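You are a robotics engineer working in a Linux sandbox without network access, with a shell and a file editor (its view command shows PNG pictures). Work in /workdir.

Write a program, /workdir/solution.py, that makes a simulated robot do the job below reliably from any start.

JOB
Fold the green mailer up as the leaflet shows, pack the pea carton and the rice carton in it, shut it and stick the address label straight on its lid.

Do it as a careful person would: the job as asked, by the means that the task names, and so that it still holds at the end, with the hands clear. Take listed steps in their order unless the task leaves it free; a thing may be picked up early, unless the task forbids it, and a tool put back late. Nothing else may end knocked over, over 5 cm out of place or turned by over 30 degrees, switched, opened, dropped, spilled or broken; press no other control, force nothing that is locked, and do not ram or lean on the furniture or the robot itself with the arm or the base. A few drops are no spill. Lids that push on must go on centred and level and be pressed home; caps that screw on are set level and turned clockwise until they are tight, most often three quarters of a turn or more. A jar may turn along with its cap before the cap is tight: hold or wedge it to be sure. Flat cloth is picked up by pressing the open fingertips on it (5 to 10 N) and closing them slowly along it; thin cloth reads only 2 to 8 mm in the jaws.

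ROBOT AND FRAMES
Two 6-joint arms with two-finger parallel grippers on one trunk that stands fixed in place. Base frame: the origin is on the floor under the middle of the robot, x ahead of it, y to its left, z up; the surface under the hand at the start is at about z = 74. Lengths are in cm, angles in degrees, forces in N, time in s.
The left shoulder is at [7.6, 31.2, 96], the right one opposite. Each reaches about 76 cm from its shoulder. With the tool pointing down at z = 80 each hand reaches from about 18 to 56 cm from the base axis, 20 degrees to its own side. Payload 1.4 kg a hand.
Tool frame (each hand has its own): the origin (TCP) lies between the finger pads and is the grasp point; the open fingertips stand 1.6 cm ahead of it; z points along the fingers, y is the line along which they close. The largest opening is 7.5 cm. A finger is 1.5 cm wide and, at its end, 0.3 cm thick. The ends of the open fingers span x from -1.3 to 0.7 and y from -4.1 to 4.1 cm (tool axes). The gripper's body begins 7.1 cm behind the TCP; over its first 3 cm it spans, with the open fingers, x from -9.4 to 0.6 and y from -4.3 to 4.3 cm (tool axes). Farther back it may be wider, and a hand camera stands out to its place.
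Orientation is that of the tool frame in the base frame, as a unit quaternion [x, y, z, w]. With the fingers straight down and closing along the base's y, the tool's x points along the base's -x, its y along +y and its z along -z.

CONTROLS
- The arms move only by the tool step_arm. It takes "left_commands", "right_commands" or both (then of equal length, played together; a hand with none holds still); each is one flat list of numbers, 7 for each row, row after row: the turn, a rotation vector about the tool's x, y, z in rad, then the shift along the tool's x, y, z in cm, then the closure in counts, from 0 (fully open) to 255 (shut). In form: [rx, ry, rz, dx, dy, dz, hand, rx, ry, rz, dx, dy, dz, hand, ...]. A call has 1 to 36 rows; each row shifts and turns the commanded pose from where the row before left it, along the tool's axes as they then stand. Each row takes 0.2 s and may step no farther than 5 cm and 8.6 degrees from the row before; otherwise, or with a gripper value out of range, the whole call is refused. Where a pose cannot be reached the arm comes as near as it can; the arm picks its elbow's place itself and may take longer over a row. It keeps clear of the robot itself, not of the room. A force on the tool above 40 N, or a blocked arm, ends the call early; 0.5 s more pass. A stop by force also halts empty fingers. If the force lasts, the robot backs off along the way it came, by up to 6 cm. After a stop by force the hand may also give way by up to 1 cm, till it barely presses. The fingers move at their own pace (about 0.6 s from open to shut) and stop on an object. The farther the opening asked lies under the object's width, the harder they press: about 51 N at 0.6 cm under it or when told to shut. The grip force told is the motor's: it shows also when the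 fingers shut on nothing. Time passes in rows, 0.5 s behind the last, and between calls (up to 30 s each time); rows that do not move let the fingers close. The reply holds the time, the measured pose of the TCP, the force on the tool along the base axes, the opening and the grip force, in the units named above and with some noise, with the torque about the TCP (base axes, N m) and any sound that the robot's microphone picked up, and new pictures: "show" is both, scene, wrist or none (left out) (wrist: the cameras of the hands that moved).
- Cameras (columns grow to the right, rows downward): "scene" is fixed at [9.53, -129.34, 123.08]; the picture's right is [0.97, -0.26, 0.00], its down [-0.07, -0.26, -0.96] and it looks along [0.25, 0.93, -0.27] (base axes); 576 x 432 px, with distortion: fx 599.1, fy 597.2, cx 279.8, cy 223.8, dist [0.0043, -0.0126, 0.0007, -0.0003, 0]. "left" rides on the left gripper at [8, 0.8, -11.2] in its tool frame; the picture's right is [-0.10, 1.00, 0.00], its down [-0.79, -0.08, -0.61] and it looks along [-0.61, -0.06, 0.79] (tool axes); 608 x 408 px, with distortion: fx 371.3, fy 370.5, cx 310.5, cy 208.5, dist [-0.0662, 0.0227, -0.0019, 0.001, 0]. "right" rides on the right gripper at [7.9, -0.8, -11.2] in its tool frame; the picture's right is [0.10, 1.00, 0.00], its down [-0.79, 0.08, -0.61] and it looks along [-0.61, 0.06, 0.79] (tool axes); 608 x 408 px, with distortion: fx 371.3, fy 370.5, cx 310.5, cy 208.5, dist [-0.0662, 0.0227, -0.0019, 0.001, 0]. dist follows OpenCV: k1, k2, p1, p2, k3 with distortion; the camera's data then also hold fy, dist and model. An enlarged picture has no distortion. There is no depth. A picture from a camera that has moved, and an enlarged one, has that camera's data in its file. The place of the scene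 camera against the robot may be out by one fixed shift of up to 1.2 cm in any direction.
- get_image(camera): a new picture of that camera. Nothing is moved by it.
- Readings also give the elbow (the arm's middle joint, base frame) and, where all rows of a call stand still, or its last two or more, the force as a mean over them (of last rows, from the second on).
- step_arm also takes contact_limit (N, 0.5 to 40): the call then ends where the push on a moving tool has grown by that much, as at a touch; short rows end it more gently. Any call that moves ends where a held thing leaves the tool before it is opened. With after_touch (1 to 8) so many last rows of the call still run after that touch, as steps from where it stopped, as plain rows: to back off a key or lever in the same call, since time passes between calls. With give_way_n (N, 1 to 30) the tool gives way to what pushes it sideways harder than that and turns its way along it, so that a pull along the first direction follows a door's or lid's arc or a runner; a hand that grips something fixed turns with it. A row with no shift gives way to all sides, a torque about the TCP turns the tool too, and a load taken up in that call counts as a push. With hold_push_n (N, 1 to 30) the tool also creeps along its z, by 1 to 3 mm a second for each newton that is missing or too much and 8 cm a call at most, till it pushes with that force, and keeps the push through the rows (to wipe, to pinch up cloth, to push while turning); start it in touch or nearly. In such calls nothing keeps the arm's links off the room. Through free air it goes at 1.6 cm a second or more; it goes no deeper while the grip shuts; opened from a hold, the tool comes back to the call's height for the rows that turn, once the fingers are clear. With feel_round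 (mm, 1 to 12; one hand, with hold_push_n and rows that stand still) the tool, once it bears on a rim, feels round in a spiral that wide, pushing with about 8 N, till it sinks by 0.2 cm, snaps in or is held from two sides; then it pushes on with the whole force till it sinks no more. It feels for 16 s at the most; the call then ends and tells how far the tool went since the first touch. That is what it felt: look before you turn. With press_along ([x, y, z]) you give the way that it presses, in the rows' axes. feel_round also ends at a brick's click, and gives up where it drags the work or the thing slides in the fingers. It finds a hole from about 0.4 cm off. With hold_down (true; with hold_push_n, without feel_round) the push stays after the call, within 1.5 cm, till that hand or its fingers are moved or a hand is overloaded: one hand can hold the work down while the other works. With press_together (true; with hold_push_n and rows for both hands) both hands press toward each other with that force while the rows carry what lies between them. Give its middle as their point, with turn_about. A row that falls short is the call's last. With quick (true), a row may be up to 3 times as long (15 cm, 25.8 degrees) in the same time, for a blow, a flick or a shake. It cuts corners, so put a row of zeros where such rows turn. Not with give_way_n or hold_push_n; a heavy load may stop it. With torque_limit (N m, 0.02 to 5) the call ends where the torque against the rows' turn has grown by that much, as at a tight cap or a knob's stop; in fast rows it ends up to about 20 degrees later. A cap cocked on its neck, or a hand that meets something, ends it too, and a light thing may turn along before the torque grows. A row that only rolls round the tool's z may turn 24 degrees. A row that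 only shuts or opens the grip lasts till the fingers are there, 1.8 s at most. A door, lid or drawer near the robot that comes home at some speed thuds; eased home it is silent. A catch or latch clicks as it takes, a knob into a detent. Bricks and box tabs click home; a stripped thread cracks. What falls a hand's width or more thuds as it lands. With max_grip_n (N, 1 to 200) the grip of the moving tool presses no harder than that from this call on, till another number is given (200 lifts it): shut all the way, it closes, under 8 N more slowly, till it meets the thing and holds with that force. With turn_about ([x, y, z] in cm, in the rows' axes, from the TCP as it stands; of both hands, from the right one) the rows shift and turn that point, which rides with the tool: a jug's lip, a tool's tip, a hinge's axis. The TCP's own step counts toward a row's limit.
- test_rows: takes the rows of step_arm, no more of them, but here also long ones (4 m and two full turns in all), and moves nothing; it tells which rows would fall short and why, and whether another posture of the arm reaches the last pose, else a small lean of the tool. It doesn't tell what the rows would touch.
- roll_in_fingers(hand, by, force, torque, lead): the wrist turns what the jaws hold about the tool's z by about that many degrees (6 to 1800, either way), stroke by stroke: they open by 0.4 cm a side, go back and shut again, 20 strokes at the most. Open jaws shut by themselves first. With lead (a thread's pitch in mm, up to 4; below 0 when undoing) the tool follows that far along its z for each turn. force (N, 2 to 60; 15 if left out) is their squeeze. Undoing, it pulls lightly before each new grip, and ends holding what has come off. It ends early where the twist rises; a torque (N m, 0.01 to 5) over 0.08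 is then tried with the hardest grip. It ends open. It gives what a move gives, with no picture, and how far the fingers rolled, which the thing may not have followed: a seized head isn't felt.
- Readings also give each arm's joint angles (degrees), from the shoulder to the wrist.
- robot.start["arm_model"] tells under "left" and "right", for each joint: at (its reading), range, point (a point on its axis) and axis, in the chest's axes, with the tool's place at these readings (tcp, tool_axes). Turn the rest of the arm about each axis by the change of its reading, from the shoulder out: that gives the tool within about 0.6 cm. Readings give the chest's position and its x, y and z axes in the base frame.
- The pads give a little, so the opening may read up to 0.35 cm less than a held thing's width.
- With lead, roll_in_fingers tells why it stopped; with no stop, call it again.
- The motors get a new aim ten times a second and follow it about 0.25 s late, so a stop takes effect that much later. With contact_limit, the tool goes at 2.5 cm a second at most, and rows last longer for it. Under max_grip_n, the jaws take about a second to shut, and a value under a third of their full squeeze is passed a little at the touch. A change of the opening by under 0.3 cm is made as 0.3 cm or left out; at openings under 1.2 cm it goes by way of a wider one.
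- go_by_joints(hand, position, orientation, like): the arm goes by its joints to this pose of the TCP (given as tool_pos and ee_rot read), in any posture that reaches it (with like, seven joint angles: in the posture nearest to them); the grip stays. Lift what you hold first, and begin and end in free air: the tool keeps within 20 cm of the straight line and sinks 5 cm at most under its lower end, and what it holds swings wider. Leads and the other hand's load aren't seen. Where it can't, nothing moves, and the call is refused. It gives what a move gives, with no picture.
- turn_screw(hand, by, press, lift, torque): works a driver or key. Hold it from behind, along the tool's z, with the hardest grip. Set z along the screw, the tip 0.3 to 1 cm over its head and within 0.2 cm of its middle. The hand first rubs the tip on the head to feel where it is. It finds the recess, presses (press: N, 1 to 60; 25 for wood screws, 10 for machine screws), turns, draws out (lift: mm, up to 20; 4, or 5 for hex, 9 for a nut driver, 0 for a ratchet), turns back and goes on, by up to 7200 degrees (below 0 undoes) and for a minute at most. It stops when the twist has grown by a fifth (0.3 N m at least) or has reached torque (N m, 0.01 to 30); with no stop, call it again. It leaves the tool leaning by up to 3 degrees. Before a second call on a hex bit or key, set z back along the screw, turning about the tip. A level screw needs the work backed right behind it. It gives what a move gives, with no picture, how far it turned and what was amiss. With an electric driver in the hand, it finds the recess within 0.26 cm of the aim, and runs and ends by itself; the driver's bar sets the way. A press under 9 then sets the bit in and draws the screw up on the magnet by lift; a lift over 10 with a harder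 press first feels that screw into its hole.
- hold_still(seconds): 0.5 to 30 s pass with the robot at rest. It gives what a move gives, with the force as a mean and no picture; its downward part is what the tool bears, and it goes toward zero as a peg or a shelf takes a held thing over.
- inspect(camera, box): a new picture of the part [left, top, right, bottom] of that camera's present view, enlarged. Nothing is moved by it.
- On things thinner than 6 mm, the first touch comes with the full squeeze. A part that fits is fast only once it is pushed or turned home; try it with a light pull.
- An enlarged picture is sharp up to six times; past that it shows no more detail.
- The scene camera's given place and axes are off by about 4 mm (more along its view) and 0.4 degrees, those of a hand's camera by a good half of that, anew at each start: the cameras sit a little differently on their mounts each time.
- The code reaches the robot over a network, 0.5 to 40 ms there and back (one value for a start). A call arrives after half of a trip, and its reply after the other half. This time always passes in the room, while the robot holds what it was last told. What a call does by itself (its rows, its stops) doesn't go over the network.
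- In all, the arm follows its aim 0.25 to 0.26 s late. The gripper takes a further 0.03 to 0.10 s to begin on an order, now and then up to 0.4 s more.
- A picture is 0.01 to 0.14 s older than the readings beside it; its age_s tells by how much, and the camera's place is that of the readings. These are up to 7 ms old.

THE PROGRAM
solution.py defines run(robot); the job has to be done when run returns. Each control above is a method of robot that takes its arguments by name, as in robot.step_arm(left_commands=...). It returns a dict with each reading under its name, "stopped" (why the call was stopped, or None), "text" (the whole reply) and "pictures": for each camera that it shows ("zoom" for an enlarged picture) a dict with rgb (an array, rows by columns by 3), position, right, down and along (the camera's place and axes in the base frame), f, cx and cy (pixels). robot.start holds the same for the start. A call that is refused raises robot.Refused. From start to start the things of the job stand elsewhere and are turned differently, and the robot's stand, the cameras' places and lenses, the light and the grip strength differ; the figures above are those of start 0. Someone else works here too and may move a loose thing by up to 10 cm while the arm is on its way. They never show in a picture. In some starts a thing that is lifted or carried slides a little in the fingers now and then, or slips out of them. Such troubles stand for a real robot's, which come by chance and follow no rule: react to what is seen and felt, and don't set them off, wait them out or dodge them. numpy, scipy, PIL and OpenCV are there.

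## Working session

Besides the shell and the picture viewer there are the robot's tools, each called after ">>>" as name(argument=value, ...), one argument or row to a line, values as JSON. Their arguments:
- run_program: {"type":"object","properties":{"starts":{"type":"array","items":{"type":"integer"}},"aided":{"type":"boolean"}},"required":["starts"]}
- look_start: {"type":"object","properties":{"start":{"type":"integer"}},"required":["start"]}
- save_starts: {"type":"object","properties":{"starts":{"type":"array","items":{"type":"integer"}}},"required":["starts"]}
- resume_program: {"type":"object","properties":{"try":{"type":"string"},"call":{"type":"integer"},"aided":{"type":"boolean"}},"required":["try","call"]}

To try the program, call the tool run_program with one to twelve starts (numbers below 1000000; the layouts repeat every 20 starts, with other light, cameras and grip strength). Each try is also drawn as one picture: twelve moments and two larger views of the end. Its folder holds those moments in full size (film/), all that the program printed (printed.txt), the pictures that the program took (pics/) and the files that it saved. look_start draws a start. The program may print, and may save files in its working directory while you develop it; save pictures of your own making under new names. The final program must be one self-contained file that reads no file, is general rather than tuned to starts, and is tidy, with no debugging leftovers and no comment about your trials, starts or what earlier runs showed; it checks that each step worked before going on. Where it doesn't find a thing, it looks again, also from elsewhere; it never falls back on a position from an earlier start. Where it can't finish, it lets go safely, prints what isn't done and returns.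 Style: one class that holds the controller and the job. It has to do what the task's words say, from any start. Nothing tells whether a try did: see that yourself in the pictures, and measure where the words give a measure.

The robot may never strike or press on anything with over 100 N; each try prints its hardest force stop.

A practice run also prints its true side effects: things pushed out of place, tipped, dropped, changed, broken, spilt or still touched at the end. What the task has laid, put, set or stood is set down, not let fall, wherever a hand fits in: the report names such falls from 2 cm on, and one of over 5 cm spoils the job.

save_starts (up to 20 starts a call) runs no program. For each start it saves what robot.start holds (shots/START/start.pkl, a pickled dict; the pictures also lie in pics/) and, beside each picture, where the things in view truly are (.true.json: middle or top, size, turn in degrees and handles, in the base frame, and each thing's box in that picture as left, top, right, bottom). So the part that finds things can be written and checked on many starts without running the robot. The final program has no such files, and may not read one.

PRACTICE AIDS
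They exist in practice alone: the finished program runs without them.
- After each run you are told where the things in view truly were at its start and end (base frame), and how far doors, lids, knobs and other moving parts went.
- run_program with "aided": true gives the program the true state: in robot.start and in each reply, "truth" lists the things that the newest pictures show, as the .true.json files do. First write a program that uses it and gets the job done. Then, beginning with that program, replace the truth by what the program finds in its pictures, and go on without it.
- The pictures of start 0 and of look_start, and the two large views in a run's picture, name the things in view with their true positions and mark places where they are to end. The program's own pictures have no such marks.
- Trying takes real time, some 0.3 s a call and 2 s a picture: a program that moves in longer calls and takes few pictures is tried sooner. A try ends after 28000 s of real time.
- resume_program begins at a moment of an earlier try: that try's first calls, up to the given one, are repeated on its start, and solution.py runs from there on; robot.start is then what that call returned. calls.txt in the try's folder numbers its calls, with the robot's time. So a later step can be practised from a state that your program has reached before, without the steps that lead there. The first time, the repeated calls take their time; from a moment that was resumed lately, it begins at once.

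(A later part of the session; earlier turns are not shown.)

```bash
cd /workdir; wc -l src/*.py; cat src/a_head.py
```

```text
   195 src/a_head.py
   264 src/b_ctrl.py
   372 src/c_vis.py
   482 src/d_fold.py
   455 src/e_pack.py
     2 src/z_run.py
  1770 total
"""Fold the green mailer up, pack the two cartons in it, shut it and stick the label on its lid.

Lengths are in cm, angles in degrees and forces in N. Most moves are given in the mailer's frame:
the origin lies on the table under the middle of its base, u points to the lid and v to the left.
They are written for the right hand and are mirrored for the left one.
"""
import re

import cv2
import numpy as np
from scipy.spatial.transform import Rotation

HANDS = ('left', 'right')
TABLE = 74.0
MIRROR = np.diag([1.0, -1.0, 1.0])

# The six joints: stiffness in N m/rad, the friction and the sag that a command has to lead by,
# and the most that they may turn in a row: in free air, and where the tip has to keep to its path.
JOINTS = [0, 1, 3, 4, 5, 6]
STIFFNESS = np.array([70, 75, 80, 11, 11, 10.0])
FRICTION = np.radians([0.21, 0.6, 0.5, 0.32, 0.38, 0.32])
SAG = np.radians([0, 0.05, -0.22, 0, 0, 0])
PACE = np.radians([[8, 8, 9, 13, 13, 15], [5, 4, 5, 10, 10, 12]])

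# The calibration: for each arm six joint zeros, its camera's mount and the tool's shift in the home
# posture; then the scene camera's pose. These are their spreads before anything is seen.
HOME = np.radians([0, 28, 82, 70, 90, 0])
SLOT = {'left': 0, 'right': 15, 'scene': 30}
SPREAD = np.array(2 * [0.6, 0.7, 0.8, 3, 1.8, 3, 0.2, 0.2, 0.2, 0.25, 0.25, 0.25, 0.15, 0.15, 0.15]
                  + [0.8, 0.8, 0.8, 0.4, 0.4, 0.4])

CARD_COLOUR = np.array([79.0, 117.0, 89.0])
CARTON = (9.5, 5.4, 2.8)
FEEDER_TOP = 8.4
LID_TOP = 5.6


def vec(*values):
    return np.array(values, float)


def sind(angle):
    return np.sin(np.radians(angle))


def cosd(angle):
    return np.cos(np.radians(angle))


def turn(axis, angle):
    """Matrix of a turn about a unit axis."""
    x, y, z = axis
    cross = np.array([[0, -z, y], [z, 0, -x], [-y, x, 0]], float)
    return np.eye(3) + sind(angle) * cross + (1 - cosd(angle)) * cross @ cross


def rx(angle):
    return turn((1, 0, 0), angle)


def ry(angle):
    return turn((0, 1, 0), angle)


def rz(angle):
    return turn((0, 0, 1), angle)


def spin(degrees):
    """Matrix of a rotation vector in degrees."""
    size = np.linalg.norm(degrees)
    return turn(degrees / size, size) if size > 1e-9 else np.eye(3)


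def rotvec(matrix):
    """Rotation vector of a matrix, in radians."""
    sine = vec(matrix[2, 1] - matrix[1, 2], matrix[0, 2] - matrix[2, 0], matrix[1, 0] - matrix[0, 1]) / 2
    size = np.linalg.norm(sine)
    if size < 1e-4:
        return Rotation.from_matrix(matrix).as_rotvec()
    return sine * np.arctan2(size, (np.trace(matrix) - 1) / 2) / size


def lean(forward=0.0, inward=0.0, yaw=0.0):
    """A hand that points down, turned by yaw (0: it closes along v), then tilted in and forward."""
    return ry(-forward) @ rx(inward) @ rz(yaw) @ np.diag([-1.0, 1.0, -1.0])


def via(point, axes, width=0.0, finger=0, rows=1, force=(0, 0, 0), tip=1.6):
    """A waypoint for the middle of the fingertips, or for the pad of the finger at tool y = +-1."""
    return dict(point=vec(*point), axes=axes, width=width, rows=rows, force=vec(*force),
                offset=vec(0, finger * width / 2, tip))


def face(outline):
    """The corners of a flat outline, points along its rim and the rim's direction at each."""
    corners = np.array([(u, v, 0) for u, v in outline], float)
    if np.cross(corners, np.roll(corners, -1, 0)).sum() < 0:
        corners = corners[::-1]
    points, along = [], []
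    for a, b in zip(corners, np.roll(corners, -1, 0)):
        length = np.linalg.norm(b - a)
        count = max(1, round(length / 0.7))
        points += [a + (b - a) * (i + 0.5) / count for i in range(count)]
        along += [(b - a) / length] * count
    return corners, np.array(points), np.array(along)


def rectangle(u0, u1, v0, v1):
    return [(u0, v0), (u1, v0), (u1, v1), (u0, v1)]


def blank():
    """The mailer's panels, lying flat: name -> (parent, point on the crease, its axis, face)."""
    def both_halves(half):
        return face(half + [(u, -v) for u, v in half[::-1]])

    panels = {
        'base': (None, vec(6.15, 0, 0), (0, 1, 0), face(rectangle(-6.15, 6.15, -10.3, 10.3))),
        'front': ('base', vec(-6.15, 0, 0), (0, 1, 0),
                  both_halves([(-10.45, 0.4), (-10.8, 0.9), (-11.48, 1.15), (-11.48, 10), (-6.15, 10)])),
        'back': ('base', vec(6.15, 0, 0), (0, -1, 0), face(rectangle(6.15, 11.5, -10, 10))),
        'lid': ('back', vec(11.5, 0, 0), (0, -1, 0), face(rectangle(11.5, 23.5, -9.3, 9.3))),
        'flap': ('lid', vec(23.5, 0, 0), (0, -1, 0),
                 both_halves([(28.15, 6.65), (27.42, 8.2), (26.1, 8.75), (23.5, 8.78)]))}
    ear = [(6.45, 10), (11.26, 10), (11.05, 13.3), (9.7, 15.78), (6.5, 15.79)]
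    wing = [(11.82, 9.3), (22.8, 9.3), (21.26, 13.6), (16.76, 13.6), (14.15, 12.27), (12.36, 10.73)]
    for side, sign in (('left ', 1), ('right ', -1)):
        for name, parent, crease, outline in (
                ('back ear', 'back', 10, ear),
                ('front ear', 'front', 10, [(-u, v) for u, v in ear]),
                ('wall', 'base', 10.3, rectangle(-6.2, 6.2, 10.3, 15.7)),
                ('top', side + 'wall', 15.7, rectangle(-5.87, 5.87, 15.7, 16.3)),
                ('inner', side + 'top', 16.3, [(-5.86, 16.3), (5.86, 16.3), (5.58, 21.5), (-5.58, 21.5)]),
                ('wing', 'lid', 9.3, wing)):
            panels[side + name] = (parent, vec(0, sign * crease, 0), (sign, 0, 0),
                                   face([(u, sign * v) for u, v in outline]))
    return panels


PANELS = blank()
CARTON_FACES = [(axes, offset, face(rectangle(-a / 2, a / 2, -b / 2, b / 2))) for axes, offset, a, b in (
    (np.eye(3), vec(0, 0, CARTON[2] / 2), CARTON[0], CARTON[1]),
    (rx(90), vec(0, CARTON[1] / 2, 0), CARTON[0], CARTON[2]),
    (rx(90), vec(0, -CARTON[1] / 2, 0), CARTON[0], CARTON[2]),
    (ry(90), vec(CARTON[0] / 2, 0, 0), CARTON[2], CARTON[1]),
    (ry(90), vec(-CARTON[0] / 2, 0, 0), CARTON[2], CARTON[1]))]
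CONTENTS_FACE = face(rectangle(-5.2, 5.4, -7.8, 7.8))
# The label's origin is the middle of the line where its loose end bends.
LABEL_FACE = face(rectangle(0, 6.15, -5, 5))
LABEL_END = face(rectangle(-3.05, 0, -5, 5))

# Outlines of what stands beside the blank: round the label's origin, and round the middle of the two cartons.
FEEDER, FEEDER_BOARD = rectangle(-0.75, 11.25, -6, 6), rectangle(-5.85, 26.15, -8.5, 8.5)
GOODS_BOARD, GOODS_LIP = rectangle(-16, 16, -8.5, 8.5), rectangle(15, 16, -8.5, 8.5)
# How far out along v the blank and the hands go, over u: at the height of a board, of its lip and of the feeder.
SWEEP_LOW = (-14, -9, -5, 5, 9, 14), (16, 21.6, 23.3, 23.3, 21.6, 16)
SWEEP_MIDDLE = (-22, -14, -9, 1, 5, 14), (16, 23, 26, 26, 24.6, 16)
SWEEP_HIGH = (-24, -12, 16, 24), (20, 26.8, 26.8, 20)

# A twist about this axis of the label peels it off the feeder.
TWIST_AXIS = vec(0.63, 0.454, -0.63)

# Where a hand waits: with its camera over the mailer, or out of the other hand's way.
PARK = via((-3, -19, 19), lean(8, 5, 80), 7.5)
ASIDE = via((-4, -25, 17), lean(10, 16, 75), 7.5)
# How a hand stands that presses on a packed carton.
HOLDING = lean(18, 24, 80)


class MailerJob:
    """The controller of both arms, the vision and the steps of the job."""

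    def __init__(self, robot):
        self.robot = robot
        self.reading = robot.start
        self.chain = {hand: self.read_chain(hand) for hand in HANDS}
        self.calibration = np.zeros(len(SPREAD))
        self.covariance = np.diag(SPREAD ** 2)
        self.gain = {camera: np.ones(3) for camera in SLOT}
        self.scene = robot.start['pictures']['scene']
        self.mailer = dict(x=42.0, y=0.0, z=0.15, yaw=0.0)
        self.loose = {}
        self.found = {}
        self.edge = None
        self.carrying = None
        self.peeled = None
        self.heard = ''
        self.work, self.other = 'right', 'left'
        self.set_frame(self.mailer)
        self.aim, self.sent, self.joints, self.lead, self.friction, self.last = {}, {}, {}, {}, {}, {}
        self.unsure = set()
        for hand in HANDS:
            self.restart(hand)
```

```bash
cd /workdir; cat src/d_fold.py
```

```text
    # ------------------------------------------------------------------ getting ready

    def survey(self):
        """Calibrate arms and cameras on the flat blank, and find the table's edge and the other things."""
        views = [self.view(camera, self.robot.start['pictures'][camera]) for camera in SLOT]
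        self.mailer = self.locate(views, self.mailer, 24, 180)
        self.resync()
        seen = 0
        for point, axes in (((-6, -16, 21), lean(0, 0, 0)), ((1, -17, 17), lean(28, 12, -50)),
                            ((-3, -17, 14), lean(8, 20, -10)), ((-2, -16, 15), lean(22, 0, 50)),
                            ((1, -19, 13), lean(0, 22, 95)), ((-7, -19, 21), lean(0, 0, 90))):
            self.set_frame(dict(x=np.clip(self.mailer['x'], 38, 44), y=np.clip(self.mailer['y'], -8, 8), yaw=0))
            self.both([via(point, axes, 7.5), via(point, axes, 7.5, rows=2)])
            views = [self.view(camera) for camera in SLOT]
            seen += self.see_mailer(views, {}, learn=True) or self.see_mailer(views, {}, 24, 180, learn=True)
        if seen < 3:
            raise RuntimeError('the blank is not to be seen')
        self.edge = self.find_table_edge([self.view(hand) for hand in HANDS])
        for kind in ('pea', 'rice', 'label'):
            self.find(kind)

    def room(self, x):
        """The least and the greatest y of the blank at which the hands pass the boards and the feeder."""
        pea, rice, label = (self.found[kind] for kind in ('pea', 'rice', 'label'))
        goods = dict(x=(pea['x'] + rice['x']) / 2, y=(pea['y'] + rice['y']) / 2,
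                     yaw=np.degrees(np.arctan2(rice['y'] - pea['y'], rice['x'] - pea['x'])))

        def limit(side, thing, outline, sweep):
            points = face(outline)[1] @ rz(thing['yaw']).T + (thing['x'] - x, thing['y'], 0)
            return side * np.min(side * points[:, 1] - np.interp(points[:, 0], *sweep))

        return (max(limit(-1, label, FEEDER_BOARD, SWEEP_LOW), limit(-1, label, FEEDER, SWEEP_HIGH)),
                min(limit(1, goods, GOODS_BOARD, SWEEP_LOW), limit(1, goods, GOODS_LIP, SWEEP_MIDDLE)))

    def work_place(self):
        """Where the blank has to lie: in reach, between the two boards, with room for a finger in front."""
        x = max(38.5, self.edge + (14.7 if self.edge < 28.6 else 9))
        right, left = self.room(x)
        margin = min(1.8, (left - right) / 2)
        y = min(max(0, right + margin), left - margin)
        # The front and the back wall need less room at the sides, but both hands near the middle.
        return x, y if self.mailer.get('back', 0) > 70 else max(y, min(-9.5, left + 0.8))

    def has_room(self, slack):
        """Whether the blank lies near enough to its place for the hands to pass on both sides."""
        y, (right, left) = self.work_place()[1], self.room(self.mailer['x'])
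        return np.clip(right + 0.5, y - 4, y - slack) < self.mailer['y'] < np.clip(left - 0.5, y + slack, y + 4)

    def drag(self, x, y, push=13.0):
        """Press on both ends of the blank and slide it to (x, y), square to the robot."""
        start, yaw = vec(self.mailer['x'], self.mailer['y'], TABLE), self.mailer['yaw']
        end_yaw = yaw - np.clip(1.08 * yaw, -65, 65)
        self.set_frame(dict(x=0, y=0, yaw=0))
        begin, shift, axes = {}, {}, {}
        lid_stands = float(self.mailer.get('back', 0) > 70)
        for hand, side in zip(HANDS, (1, -1)):
            spot = vec(side * np.clip(yaw / 6, -3.5, 3.5) - lid_stands, side * 18.3, 0.3)
            begin[hand] = start + rz(yaw) @ spot
            shift[hand] = vec(x, y, TABLE) + rz(end_yaw) @ spot - begin[hand]
            tilt = vec(3 - np.clip(3 * (29 - begin[hand][0]), 0, 18), 4) + lid_stands * vec(6, 5)
            for point in (begin[hand], begin[hand] + shift[hand]):
                way = (self.local(hand, point) - self.local(hand, self.chain[hand]['points'][0]))[:2]
                tilt += way / np.linalg.norm(way) * np.clip(2.2 * (np.linalg.norm(way) - 47), 0, 45) / 2
            axes[hand] = lean(*tilt, 90)

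        def at(hand, point, up=0.0, rows=1, force=(0, 0, 0)):
            return via(self.local(hand, point) + (0, 0, up), axes[hand], rows=rows,
                       force=self.local(hand, self.origin + force))

        def tips():
            return {hand: vec(*self.local(hand, self.origin + self.tip(hand))[:2], TABLE + 0.3) for hand in HANDS}

        down = vec(0, 0, -push)
        self.move(**{hand: [at(hand, begin[hand], 15), at(hand, begin[hand], 2)] for hand in HANDS})
        self.move(**{hand: [at(hand, begin[hand], rows=3), at(hand, begin[hand], rows=4, force=down)]
                     for hand in HANDS})
        goal = {hand: tip + shift[hand] for hand, tip in tips().items()}
        friction = dict.fromkeys(HANDS, 0.5)
        for _ in range(45):
            now = tips()
            middle, span, wanted = sum(now.values()) / 2, now['left'] - now['right'], goal['left'] - goal['right']
            angle = np.arctan2(np.cross(span, wanted)[2], span @ wanted)
            way = {hand: sum(goal.values()) / 2 - middle + angle * np.cross((0, 0, 1), now[hand] - middle)
                   for hand in HANDS}
            length = {hand: np.linalg.norm(way[hand]) + 1e-6 for hand in HANDS}
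            far = max(length.values())
            if far < 0.9:
                break
            part = min(1, 2 / far)
            self.move(**{hand: [at(hand, now[hand] + part * way[hand], rows=3, force=down + friction[hand] * push
                                   * way[hand] / max(length[hand], far / 2))] for hand in HANDS})
            for hand, tip in tips().items():
                missing = 0.6 * part * length[hand] + 0.2 - (tip - now[hand]) @ way[hand] / length[hand]
                friction[hand] = np.clip(friction[hand] + 0.06 * missing, 0.3, 0.9)
        self.move(**{hand: [at(hand, tip, rows=3, force=down), at(hand, tip, rows=2), at(hand, tip, 4, rows=2),
                            at(hand, tip, 14)] for hand, tip in tips().items()})
        self.mailer.update(x=x, y=y, yaw=end_yaw)

    def place_blank(self, attempt):
        x, y = self.work_place()
        self.loose = {}

        def placed(slack):
            return abs(self.mailer['x'] - x) < slack and abs(self.mailer['yaw']) < 3 * slack and self.has_room(slack - 0.4)

        self.look()
        if not placed(1.1):
            self.drag(x, y)
            self.look()
        return placed(1.2 + 0.3 * attempt)

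    def keep_placed(self):
        """Slide the blank back where it has strayed far. Its sides must still lie flat."""
        x, y = self.work_place()
        if not (x - 2.5 < self.mailer['x'] < max(x, 41) + 2.2 and abs(self.mailer['yaw']) < 7 and self.has_room(1.3)):
            self.drag(x, y)
            self.look()

    # ------------------------------------------------------------------ front and back wall

    def lift_front_edge(self, arc):
        """With the back wall held down, push on the blank's front edge and lift it by friction."""
        def push(angle, force, lift):
            return force * vec(cosd(angle), 0.25, -sind(angle)) + lift * vec(sind(angle), 0, cosd(angle))

        for forward, inward, force in ((3, 0, 6), (3, -4, 7), (0, 0, 8), (4, 4, 7), (6, -2, 6), (-2, -7, 8)):
            def raised(angle, rows):
                return via(arc(angle), lean(forward - 0.5 * angle, inward, 90), 7, 1, rows, push(angle, force, 2))

            axes = lean(forward, inward, 90)
            self.move([via(arc(0) + (-1.55, 0, 1.2), axes, 7, 1), via(arc(0) - (1.15, 0, 0), axes, 7, 1, 3, (0, 0, -3)),
                       via(arc(0), axes, 7, 1, 4, (force + 2, 0.25 * force, -3)),
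                       via(arc(0), axes, 7, 1, 2, (force, 0.25 * force, -1))])
            start = self.tip()[0]
            holds = start < -10.2
            for angles, rows, limit in (((4, 9, 14), 4, 1.6), ((21, 27, 33), 3, 4.2)):
                if holds:
                    self.move([raised(angle, rows) for angle in angles])
                    holds = self.tip()[0] - start < limit
            if holds:
                self.move([via(arc(22), lean(-7, inward, 90), 7, 1, 2, push(20, 3, 0)),
                           via(arc(13), lean(0, inward, 90), 7, 1, 2), via(arc(12, 19.5), lean(10, inward, 90), 7, 1, 2)])
                return True
            self.move([via(self.tip() + (0, 0, 1), axes, 7, 1), via(arc(0) + (-1.55, 0, 4), axes, 7, 1)])
            self.glance()
        return False

    def raise_front(self, attempt):
        """Tip the base up about the back crease, pinch the front wall and fold it as the base comes down."""
        self.loose = {'back': (0, 50), 'front': (0, 90)}
        if self.mailer.get('front', 0) > 40:
            return True
        self.keep_placed()
        self.use('right' if self.mailer['y'] > 1 else 'left')
        overhangs = self.mailer['x'] - self.edge < 11.5
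        # The blank is drawn back while its lid rises, so that the flap clears whatever stands behind it.
        pull = np.clip(self.mailer['x'] - self.edge - 14.7, 0, 4.5)

        def arc(angle, radius=17.6, v=-5.7):
            return vec(6.15 - radius * cosd(angle), v, radius * sind(angle))

        def scoop(angle, depth, width=6.0, rows=2):
            point = arc(angle, v=-6.5) + depth * vec(cosd(angle + 8), 0, -sind(angle + 8)) - (0.1, 0, 0.1)
            return via(point, lean(np.interp(angle, (10, 35, 76), (25, 34, 6)), 45, 90), width, 1, rows,
                       (2 * sind(angle), 0, 2 * cosd(angle)))

        def wall(base, angle, push, width=0.0, rows=2, back=0.0):
            axes = lean(90 - angle, 45, 90)
            point = arc(base, 12.3, -6.5) + vec(-2.7 * cosd(angle), 0, 0.15 + 2.7 * sind(angle)) - back * axes[:, 2]
            point[0] -= pull * np.interp(base, (0, 28, 47, 48), (0, 1, 1, 0))
            return via(point, axes, width, rows=rows, force=(0, 0, -push))

        holding = lean(2 + 2 * max(0, self.mailer['x'] - 41), np.interp(self.mailer['y'], (-12, -7), (38, 32)), 70)
        self.move([via((-13, -10.5, 12), lean(3, 0, 90), 7, 1), via((-13, -5.7, 2.5), lean(3, 0, 90), 7, 1)],
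                  [via((10.3, -12.5, 14), holding), via((10.3, -4.5, 7), holding)])
        self.press(self.other, (10.3, -4.5, 0.3), holding, 17, 5)
        if not overhangs and self.mailer.get('back', 0) < 20 and not self.lift_front_edge(arc):
            self.retreat()
            return False
        z, axes = -0.9 if overhangs else 0.9, lean(25, 45, 90)
        self.move([via((-12.7, -7.5, 7), lean(15, 30, 90), 6, 1), via((-12.7, -6.5, z), axes, 6, 1),
                   via((-10.2, -6.5, z), axes, 6, 1, 3)]
                  + [scoop(*step) for step in ((15, 1.8), (25, 2.2), (36, 2.6), (48, 2.7), (62, 2.7))])
        self.move([scoop(62, 2.7, 0, 5), scoop(62, 2.7, 0), scoop(76, 2.7, 0, 4)])
        if self.width() > 0.1:
            self.wait(8)
            self.move([wall(60, 72, 0), wall(48, 60, 0)])
            self.move(other=self.rise(self.other, 7) + [ASIDE])
            self.move([wall(*step) for step in ((46, 60, 1), (38, 60, 3), (28, 65, 4), (17, 70, 4), (7, 75, 4),
                                                (0, 80, 5), (0, 90, 5), (0, 100, 4), (0, 112, 4), (0, 100, 3), (0, 80, 1))]
                      + [wall(0, 75, 1, 4, 4), wall(0, 75, 0, 4, back=8)])
            self.mailer.update(front=62, back=36)
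        else:
            self.retreat()
        self.look()
        return self.mailer['front'] > 40

    def feel_height(self, hand, point, axes):
        """Touch the base at a point; give how much higher than the card the fingertip then reads."""
        self.press(hand, point, axes, 9)
        return self.tip(hand)[2] - point[2]

    def flatten(self, hand, sign, v, angle, top, axes, height, beside=lambda angle: {}):
        """Push the front (sign -1) or back (+1) wall over the base, from angle until it is folded by top."""
        force, before = 5.0, angle - 12
        for _ in range(20):
            point = vec(sign * (6.15 + 4.3 * cosd(angle) + 0.3 * sind(angle)), v,
                        0.15 + 4.3 * sind(angle) - 0.25 * cosd(angle) + height)
            way = min(before + (18 if sign > 0 else 4), 162)
            self.move(**{hand: [via(point, axes, rows=3, force=force * vec(-sign * sind(way), 0, cosd(way)))]},
                      **beside(angle))
            u, _, z = self.tip(hand) * (-sign, 1, 1) + (6.15, 0, -height - 0.15)
            reached = 180 - np.degrees(np.arctan2(z, u) - np.arcsin(0.36 / max(np.hypot(z, u), 0.4)))
            if reached > top - 1 or np.hypot(z, u) < 2.5:
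                break
            force = min(force + np.clip(0.3 * (before + 7 - reached), 0, 1.5), 20)
            angle, before = min(reached + 11, top), reached

    def fold_front(self, attempt):
        """Fold the front wall far past upright, so that it springs back to upright."""
        def axes(angle):
            return lean(np.interp(angle, (35, 70, 140), (16, 22, 15)), 36, 90)

        def push(angle, force, radius=4.3):
            point = vec(-6.15 - radius * cosd(angle) - 0.4 * sind(angle), -3.5,
                        0.15 + radius * sind(angle) - 0.2 * cosd(angle) + height * np.clip((angle - 90) / 40, 0, 1))
            return via(point, axes(angle), rows=2, force=force * vec(sind(angle), 0, cosd(angle)))

        ears = [hand + ' front ear' for hand in HANDS]
        self.loose = {'front': (40, 120), 'back': (0, 50), **dict.fromkeys(ears, (-60, 0))}
        self.keep_placed()
        holding = lean(4, 36, 80)
        self.move([via((-2.2, -8, 11), axes(150))], [via((3, -12.5, 14), holding)])
        self.press(self.other, (3, -4.5, 0.3), holding, 15)
        height = self.feel_height(self.work, vec(-2.2, -3.5, 0.3), axes(150))
        self.move([via((-2.2, -3.5, 1), axes(150), rows=2), via((-3, -3.5, 8), axes(120)), push(60, 0, 9),
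                   push(35, 0, 7), push(40, 0)])
        self.move([push(60, 0.5), push(75, 2), push(90, 3.5)],
                  [via((3, -4.5, 0.3), holding, force=(-back, 0, -15)) for back in (1, 2, 3)])
        self.flatten(self.work, -1, -3.5, 102, 150 + 3 * attempt, axes(150), height)
        self.wait(10)
        self.move([push(140, 4), push(120, 2), push(100, 0.5), push(80, 0), push(80, 0, 10)])
        self.move(other=self.rise(self.other))
        self.look(front=90, **dict.fromkeys(ears, -35))
        return self.mailer['front'] > 80

    def fold_back(self, attempt):
        """Pinch a lid wing, swing the lid forward with it and fold the back wall far past upright."""
        self.use('left')
        self.loose = {'back': (20, 110), 'front': (60, 110), 'left back ear': (-60, 0), 'right back ear': (-60, 0),
                      'left wing': (0, 30)}
        self.keep_placed()
        start = min(self.mailer['back'] + 2, 88)
        radius, outward, inward = 12.5, 0.0, np.interp(self.mailer['x'], (40, 43), (70, 80))

        def wing(angle, width=0.0, ahead=0.0, down=0.0, out=0.0, over=0.0, rows=2):
            along, normal = vec(cosd(angle), 0, sind(angle)), vec(-sind(angle), 0, cosd(angle))
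            bent = turn(along, -np.interp(angle, (40, 60, 85, 110, 148), (42, 25, 3, 0, -12)))
            point = vec(6.15, outward - 9.3 - out, 0.15) + radius * along + bent @ vec(0, -1.3, 0) + over * normal
            return via(point, bent @ lean(angle - 90, inward, 90), width, rows=rows, force=ahead * normal - down * along)

        holding, pressing = lean(14, 28, 80), lean(5, 28, 90)
        self.move([wing(start, 7.5, out=9, over=9), wing(start, 7.5, out=6, over=-0.8)], [via((-0.5, -8, 14), holding)])
        height = self.feel_height(self.other, vec(2.4, -5, 0.3), pressing)
        self.move(other=[via((2.4, -5, 0.3), pressing, rows=2), via((2.4, -5, 2), pressing)])
        self.press(self.other, (-0.5, -4, 0.3), holding, 12, 3)
        self.move([wing(start, 7.5, over=-0.8, rows=4), wing(start + 3, rows=5), wing(start + 3, rows=3)])
        if self.width() > 0.1:
            self.move([wing(angle, 0, np.interp(angle, (42, 65), (0, 2.3)), 2, rows=3)
                       for angle in (50, 60, 70, 80, 88) if angle > start + 3] + [wing(88, 0, 2.3, 7)])
            radius, outward = self.tip()[2] - 0.15, self.tip()[1] + 10.6
            self.move([wing(88, 0, 2.3, 8)])
            self.move(other=self.rise(self.other, 6) + [via((-3.5, -20, 13), holding), via((-3.5, -28, 18), holding)])
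            self.move([wing(angle, 0, 2.6, np.interp(angle, (90, 120, 147), (8, 7, 4)), rows=2 + (angle > 120))
                       for angle in (100, 110, 120, 128, 135, 142)])
            self.move(other=[via(point, pressing) for point in ((2.5, -14, 15), (2.5, -5, 8), (2.8, -5, 4.2))])
            self.flatten(self.other, 1, -5, 145, 156 + 3 * attempt, pressing, height,
                         lambda angle: {self.work: [wing(max(angle, 142), 0, 2, 3, rows=3)]})
            self.wait(10)
            self.move([wing(142, 0, 2.7, 4, rows=3)], [via((2.8, -5, 3.5), pressing, rows=3)]
                      + [via(point, pressing) for point in ((2.5, -5, 8), (2.5, -16, 15), (-2, -26, 18))])
            self.move([wing(angle, 0, force, 3, rows=4) for angle, force in ((135, 1.8), (120, 1.2), (105, 0.6), (92, 0))]
                      + [wing(92, 6, rows=4), wing(92, 6, out=8)])
            self.mailer.update({'back': 90, 'left back ear': -30, 'right back ear': -30})
        else:
            self.retreat()
        self.look()
        return self.mailer['back'] > 80

    # ------------------------------------------------------------------ ears and side walls

    def hold_base(self, force, work):
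        """The other hand holds the base down while the working hand starts on its way."""
        holding = lean(14, 28, 80)
        self.move(work, [via((-2.5, -17, 15), holding), via((-0.5, -8, 14), holding)])
        self.press(self.other, (-0.5, -4.2, 0.3), holding, force)

    def fold_ears(self, hand, attempt):
        """Sweep both ears of one side far in, so that they spring back to square."""
        self.use(hand)
        ears, top = [hand + ' front ear', hand + ' back ear'], 150 + 4 * attempt
        self.loose = {**dict.fromkeys(ears, (-40, 110)), 'back': (60, 100), 'front': (60, 100)}
        self.keep_placed()

        def axes(sign, angle):
            if sign > 0:
                return lean(*[np.interp(angle, (35, 70, 100, 140), values)
                              for values in ((17, 26, 36, 40), (48, 48, 36, 32), (0, -20, -52, -72))])
            return lean(*[np.interp(angle, (0, 70, 120, 150), values)
                          for values in ((12, 24, 12, -4), (18, 30, 32, 30), (-76, -70, -76, -78))])

        def ear(sign, angle, z=None, force=1.2, radius=None):
            # On the back ear the finger sinks as it goes, so that its friction keeps the back wall upright.
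            z = z or np.interp(angle, (20, 150), (3.1 if sign > 0 else 1.6, 1.6))
            radius = radius or np.interp(angle, (0, 120), (3.2, 4.5))
            point = (sign * (6.4 - radius * sind(angle) + 0.9 * cosd(angle)),
                     -10 - radius * cosd(angle) - 0.9 * sind(angle), z)
            return via(point, axes(sign, angle), rows=2, force=force * vec(-sign * cosd(angle), sind(angle), 0))

        self.hold_base(13, [via((-3, -19, 14), lean(14, 35, 40)), via((6, -24, 12), axes(1, 0))])
        self.move([via((12.3, -19, 8), axes(1, 0)), via((12.3, -12.7, 3.1), axes(1, 0))]
                  + [ear(1, angle) for angle in np.linspace(0, top, 8)])
        self.wait(8)
        self.move([ear(1, 120, 1.6, 0), ear(1, 95, 1.6, 0), ear(1, 70, 3, 0), ear(1, 60, 8, 0, 8)]
                  + [via(point, axes(-1, 0)) for point in ((-9, -19, 9), (-12.3, -13, 7), (-12.3, -12.7, 1.6))]
                  + [ear(-1, angle) for angle in np.linspace(0, top, 8)])
        self.wait(8)
        self.move([ear(-1, 120, force=0), ear(-1, 100, 2.5, 0), ear(-1, 80, 5, 0, 4), ear(-1, 70, 10, 0, 7)])
        self.move(self.rise(self.work), self.rise(self.other))
        self.look(**dict.fromkeys(ears, 85))
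        return all(self.mailer[name] > 45 for name in ears)

    def raise_side(self):
        """Lift a side's edge by friction, pinch its inner wall and pull the outer wall up with it."""
        def along(angle):
            return vec(0, -cosd(angle), sind(angle))

        def normal(angle):
            return vec(0, sind(angle), cosd(angle))

        def at(outer, inner, radius):
            return vec(-1, -10.3, 0.15) + 5.5 * along(outer) + radius * along(outer + inner)

        def pinch(outer, inner, width=0.0, radius=2.9, rows=2, finger=0, force=0.0):
            return via(at(outer, inner, radius), rx(90 - outer - inner) @ lean(31), width, finger, rows,
                       force * normal(outer))

        creased = False
        for inward, forward, force in ((8, 15, 7), (4, 10, 7), (11, 14, 8), (1, 6, 8), (7, 19, 9), (-2, 10, 9)):
            def axes(angle):
                return rx(inward - 0.14 * angle) @ lean(np.interp(angle, (0, 70), (forward, 31)))

            def lifted(angle, rows):
                return via(at(min(angle / 4, 5), angle, 5.7) - (0, 0, 0.15), axes(angle), 5, -1, rows,
                           3 * normal(angle) - force * along(angle))

            self.move([via(point, axes(0), 5, -1, rows, push) for point, rows, push in (
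                ((-1, -23, 7), 1, (0, 0, 0)), ((-1, -22.9, 1.5), 1, (0, 0, 0)), ((-1, -22.6, 0), 3, (0, 0, -5)),
                ((-1, -21.5, 0), 4, (0, force + 1, -5.5)), ((-1, -21.5, 0), 3, (0, force, -1)))])
            if creased or self.tip()[1] < -20:
                self.move([lifted(angle, 3) for angle in (8, 18, 30)])
            if not creased:
                # A first, short lift leaves the edge off the table, where the next one meets it with the whole pad.
                creased = bool(self.tip()[1] < -19 and self.tip()[2] > 2)
                self.move([lifted(30, 5)] * creased + [via(self.tip() + (0, -creased, 1), axes(20), 5, -1, 2),
                                                       via((-1, -23.5, 5), axes(0), 5, -1)])
                if not creased:
                    self.glance()
                continue
            self.move([lifted(angle, 2) for angle in (45, 60, 75, 82)]
                      + [via(at(0, 70, 5.9), axes(70), 5, -1, 2, -2 * along(70)),
                         via(at(0, 45, 7.2), rx(5) @ lean(28), 5, -1, 2), via(at(0, 20, 6.5), rx(25) @ lean(25), 5, -1),
                         via(at(0, 20, 3.4), rx(30) @ lean(28), 5, -1, 3)])
            self.move([pinch(0, 58, rows=5, finger=-1), pinch(0, 60, rows=3)])
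            if self.width() > 0.1:
                self.move([pinch(*step, force=2) for step in ((12, 58), (25, 52), (45, 42), (65, 30), (86, 15))])
                self.wait(2)
                self.move([pinch(70, 15), pinch(58, 20, 4, rows=4), pinch(58, 20, 4, 8)])
                return True
            self.move([pinch(0, 60, 5, 8)])
            self.glance()
        return False

    def square_front(self):
        """Nudge the front wall in until it stands upright."""
        pushing = lean(25, 15, 90)
        self.move([via(point, pushing) for point in ((-6, -16, 13), (-9, -7, 9), (-8.7, -5, 3.2))]
                  + [via((-6.8, -5, 3.2), pushing, rows=3), via((-6.5, -5, 3.2), pushing, rows=4, force=(4.5, 0, -0.5)),
                     via((-6.5, -5, 3.2), pushing, rows=3, force=(4.5, 0, -0.5)),
                     via((-8.7, -5, 3.2), pushing, rows=3), via((-9, -8, 9), pushing)])

    def square_back(self):
        """Stand the back wall upright by the lid's wing, and bend that wing out of the side's way."""
        pinching = lean(-2, 62, 90)
        bending, wing = rz(24) @ pinching, 6.3 + 12.3 * cosd(min(self.mailer['back'], 90))
        self.move([via((-2, -19, 14), lean(10, 45, 90), 6), via((wing, -16, 14), pinching, 6.5),
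                   via((wing, -10.4, 12.3), pinching, 6.5), via((6, -10.4, 12.3), pinching, 0.9, rows=5),
                   via((6.2, -10.6, 12.3), bending, 0.5, rows=4), via((6.2, -10.6, 12.3), bending, 0.5, rows=4),
                   via((6.4, -10.6, 12.3), bending, 5, rows=3), via((7.5, -17, 15), rz(10) @ pinching, 5),
                   via((0, -22, 15), lean(8, 25, 40), 5)])

    def roll_side(self):
        """One finger stands the outer wall up, the other rolls the inner wall over and down against it.

        The wall's top has two creases. The inner fingertip works close to them and slips away from them,
        since only then does the outer crease give way, which has to be bent well for the tabs to go home.
        """
        def inner(v, z, inward, width, force=0.0):
            return via((-1, v, z), rx(inward) @ lean(30), width, 1, 2, (0, force, 0))

        def outer(angle, inward, width, radius, force, down=0.0, rows=3):
            point = vec(-1, -10.3, 0) + rx(-angle) @ vec(0, -radius, -0.3)
            return via(point, rx(inward) @ lean(30), width, -1, rows, (0, force, -down))

        self.heard = ''
        self.move([inner(-19.5, 12, 25, 2), inner(-19.3, 7.2, 35, 2), inner(-14.5, 7.2, 48, 4, 1),
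                   inner(-11.5, 7.2, 52, 6, 2), outer(42, 54, 6, 3.7, 2, rows=2), outer(62, 56, 5.6, 3.9, 2.5, rows=2),
                   outer(78, 58, 4.6, 4.3, 3, rows=2), outer(90, 58, 3.8, 4.6, 4)])
        self.move([outer(90, *step) for step in ((58, 2.3, 4.6, 6, 2), (45, 2.0, 4.6, 7, 8), (30, 1.9, 4.6, 7, 13),
                                                 (12, 2.2, 4.5, 6, 13), (0, 2.6, 3.7, 3, 8))])
        if self.tip()[2] < 4.4:
            self.move([via((-1, -10, 3.7), lean(30), rows=rows) for rows in (4, 3)])
        return 0.5 < self.width() < 1.6

    def slide_box(self):
        """Set the box square by its pinched wall. The right side is rolled with room left beside the feeder."""
        x = max(np.clip(self.mailer['x'], 40, 42), self.edge + 9)
        right, left = self.room(x)
        y = max(right + 2.5, min(-3, left + 5)) if self.work == 'left' else min(max(-3, right), left + 5)
        waiting = via((-2.5, -17, 15), lean(14, 28, 80))
        self.move(other=self.rise(self.other, 10) + [waiting])
        self.mailer.update(x=x, y=y, yaw=0.0)
        self.set_frame(self.mailer)
        self.move([via((-1, -10, 3.7), lean(30), rows=8)], [waiting])

    def lock_side(self):
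        """Tilt the shut jaws on the rolled wall: that shears its inner layer down until the tabs click home."""
        def tilted(angle, width=0.0, rows=3, push=0.0):
            return via(vec(-1, -10.45, 5.6) + rx(-angle) @ vec(0, 0.45, -1.9), rx(-angle) @ lean(30), width, rows=rows,
                       force=push * vec(0, -0.6, -1))

        for angle in (26, 30, 32):
            if 'click' in self.heard:
                break
            self.move([tilted(0, rows=4), tilted(12, push=3), tilted(angle, rows=6, push=7), tilted(angle, push=7)])
            self.move([tilted(angle - 3, 2.5, 1, 5), tilted(angle - 10, 2.5), tilted(0, 2.5)])
        return 'click' in self.heard

    def is_locked(self):
        """Whether the side looks more like a locked one than like any that has sprung back."""
        views = self.look()
        states = [dict(self.mailer, **dict(zip(self.loose, angles)))
                  for angles in ((90, 85, 95), (52, 35, 71), (60, 34, 79), (52, 50, 20), (3, 30, 10))]
        best = max(states, key=lambda state: self.cover(views, 'mailer', state) @ (1, -1))
        if best is states[0] or self.mailer[self.work + ' wall'] > 70:
            self.mailer = best
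        return best is states[0]

    def fold_side(self, hand, attempt):
        self.use(hand)
        wall, top, inner = (hand + name for name in (' wall', ' top', ' inner'))
        self.loose = {wall: (0, 90), top: (0, 90), inner: (0, 100)}
        if self.mailer.get(wall, 0) > 70 and self.is_locked():
            return True
        if self.mailer.get(wall, 0) < 25 and self.mailer.get(self.other + ' wall', 0) < 25:
            self.keep_placed()
        self.hold_base(16, [via((-4, -19, 15), lean(14, 20, 75))])
        if self.mailer.get(self.other + ' inner', 0) < 80:
            self.square_front()
        self.square_back()
        latched = False
        if self.mailer.get(wall, 0) > 25 or self.raise_side():
            if self.roll_side():
                self.slide_box()
                latched = self.lock_side()
            self.move([via((-1, -10.6, z), lean(30), 7, rows=4) for z in (4, 10)])
            self.mailer.update({wall: 90, top: 83, inner: 96} if latched else {wall: 52, top: 40, inner: 60})
        self.move(self.rise(self.work), self.rise(self.other))
        if latched:
            self.mailer.update({'front': 90, 'back': 90, hand + ' front ear': 90, hand + ' back ear': 90})
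        return self.is_locked()
```

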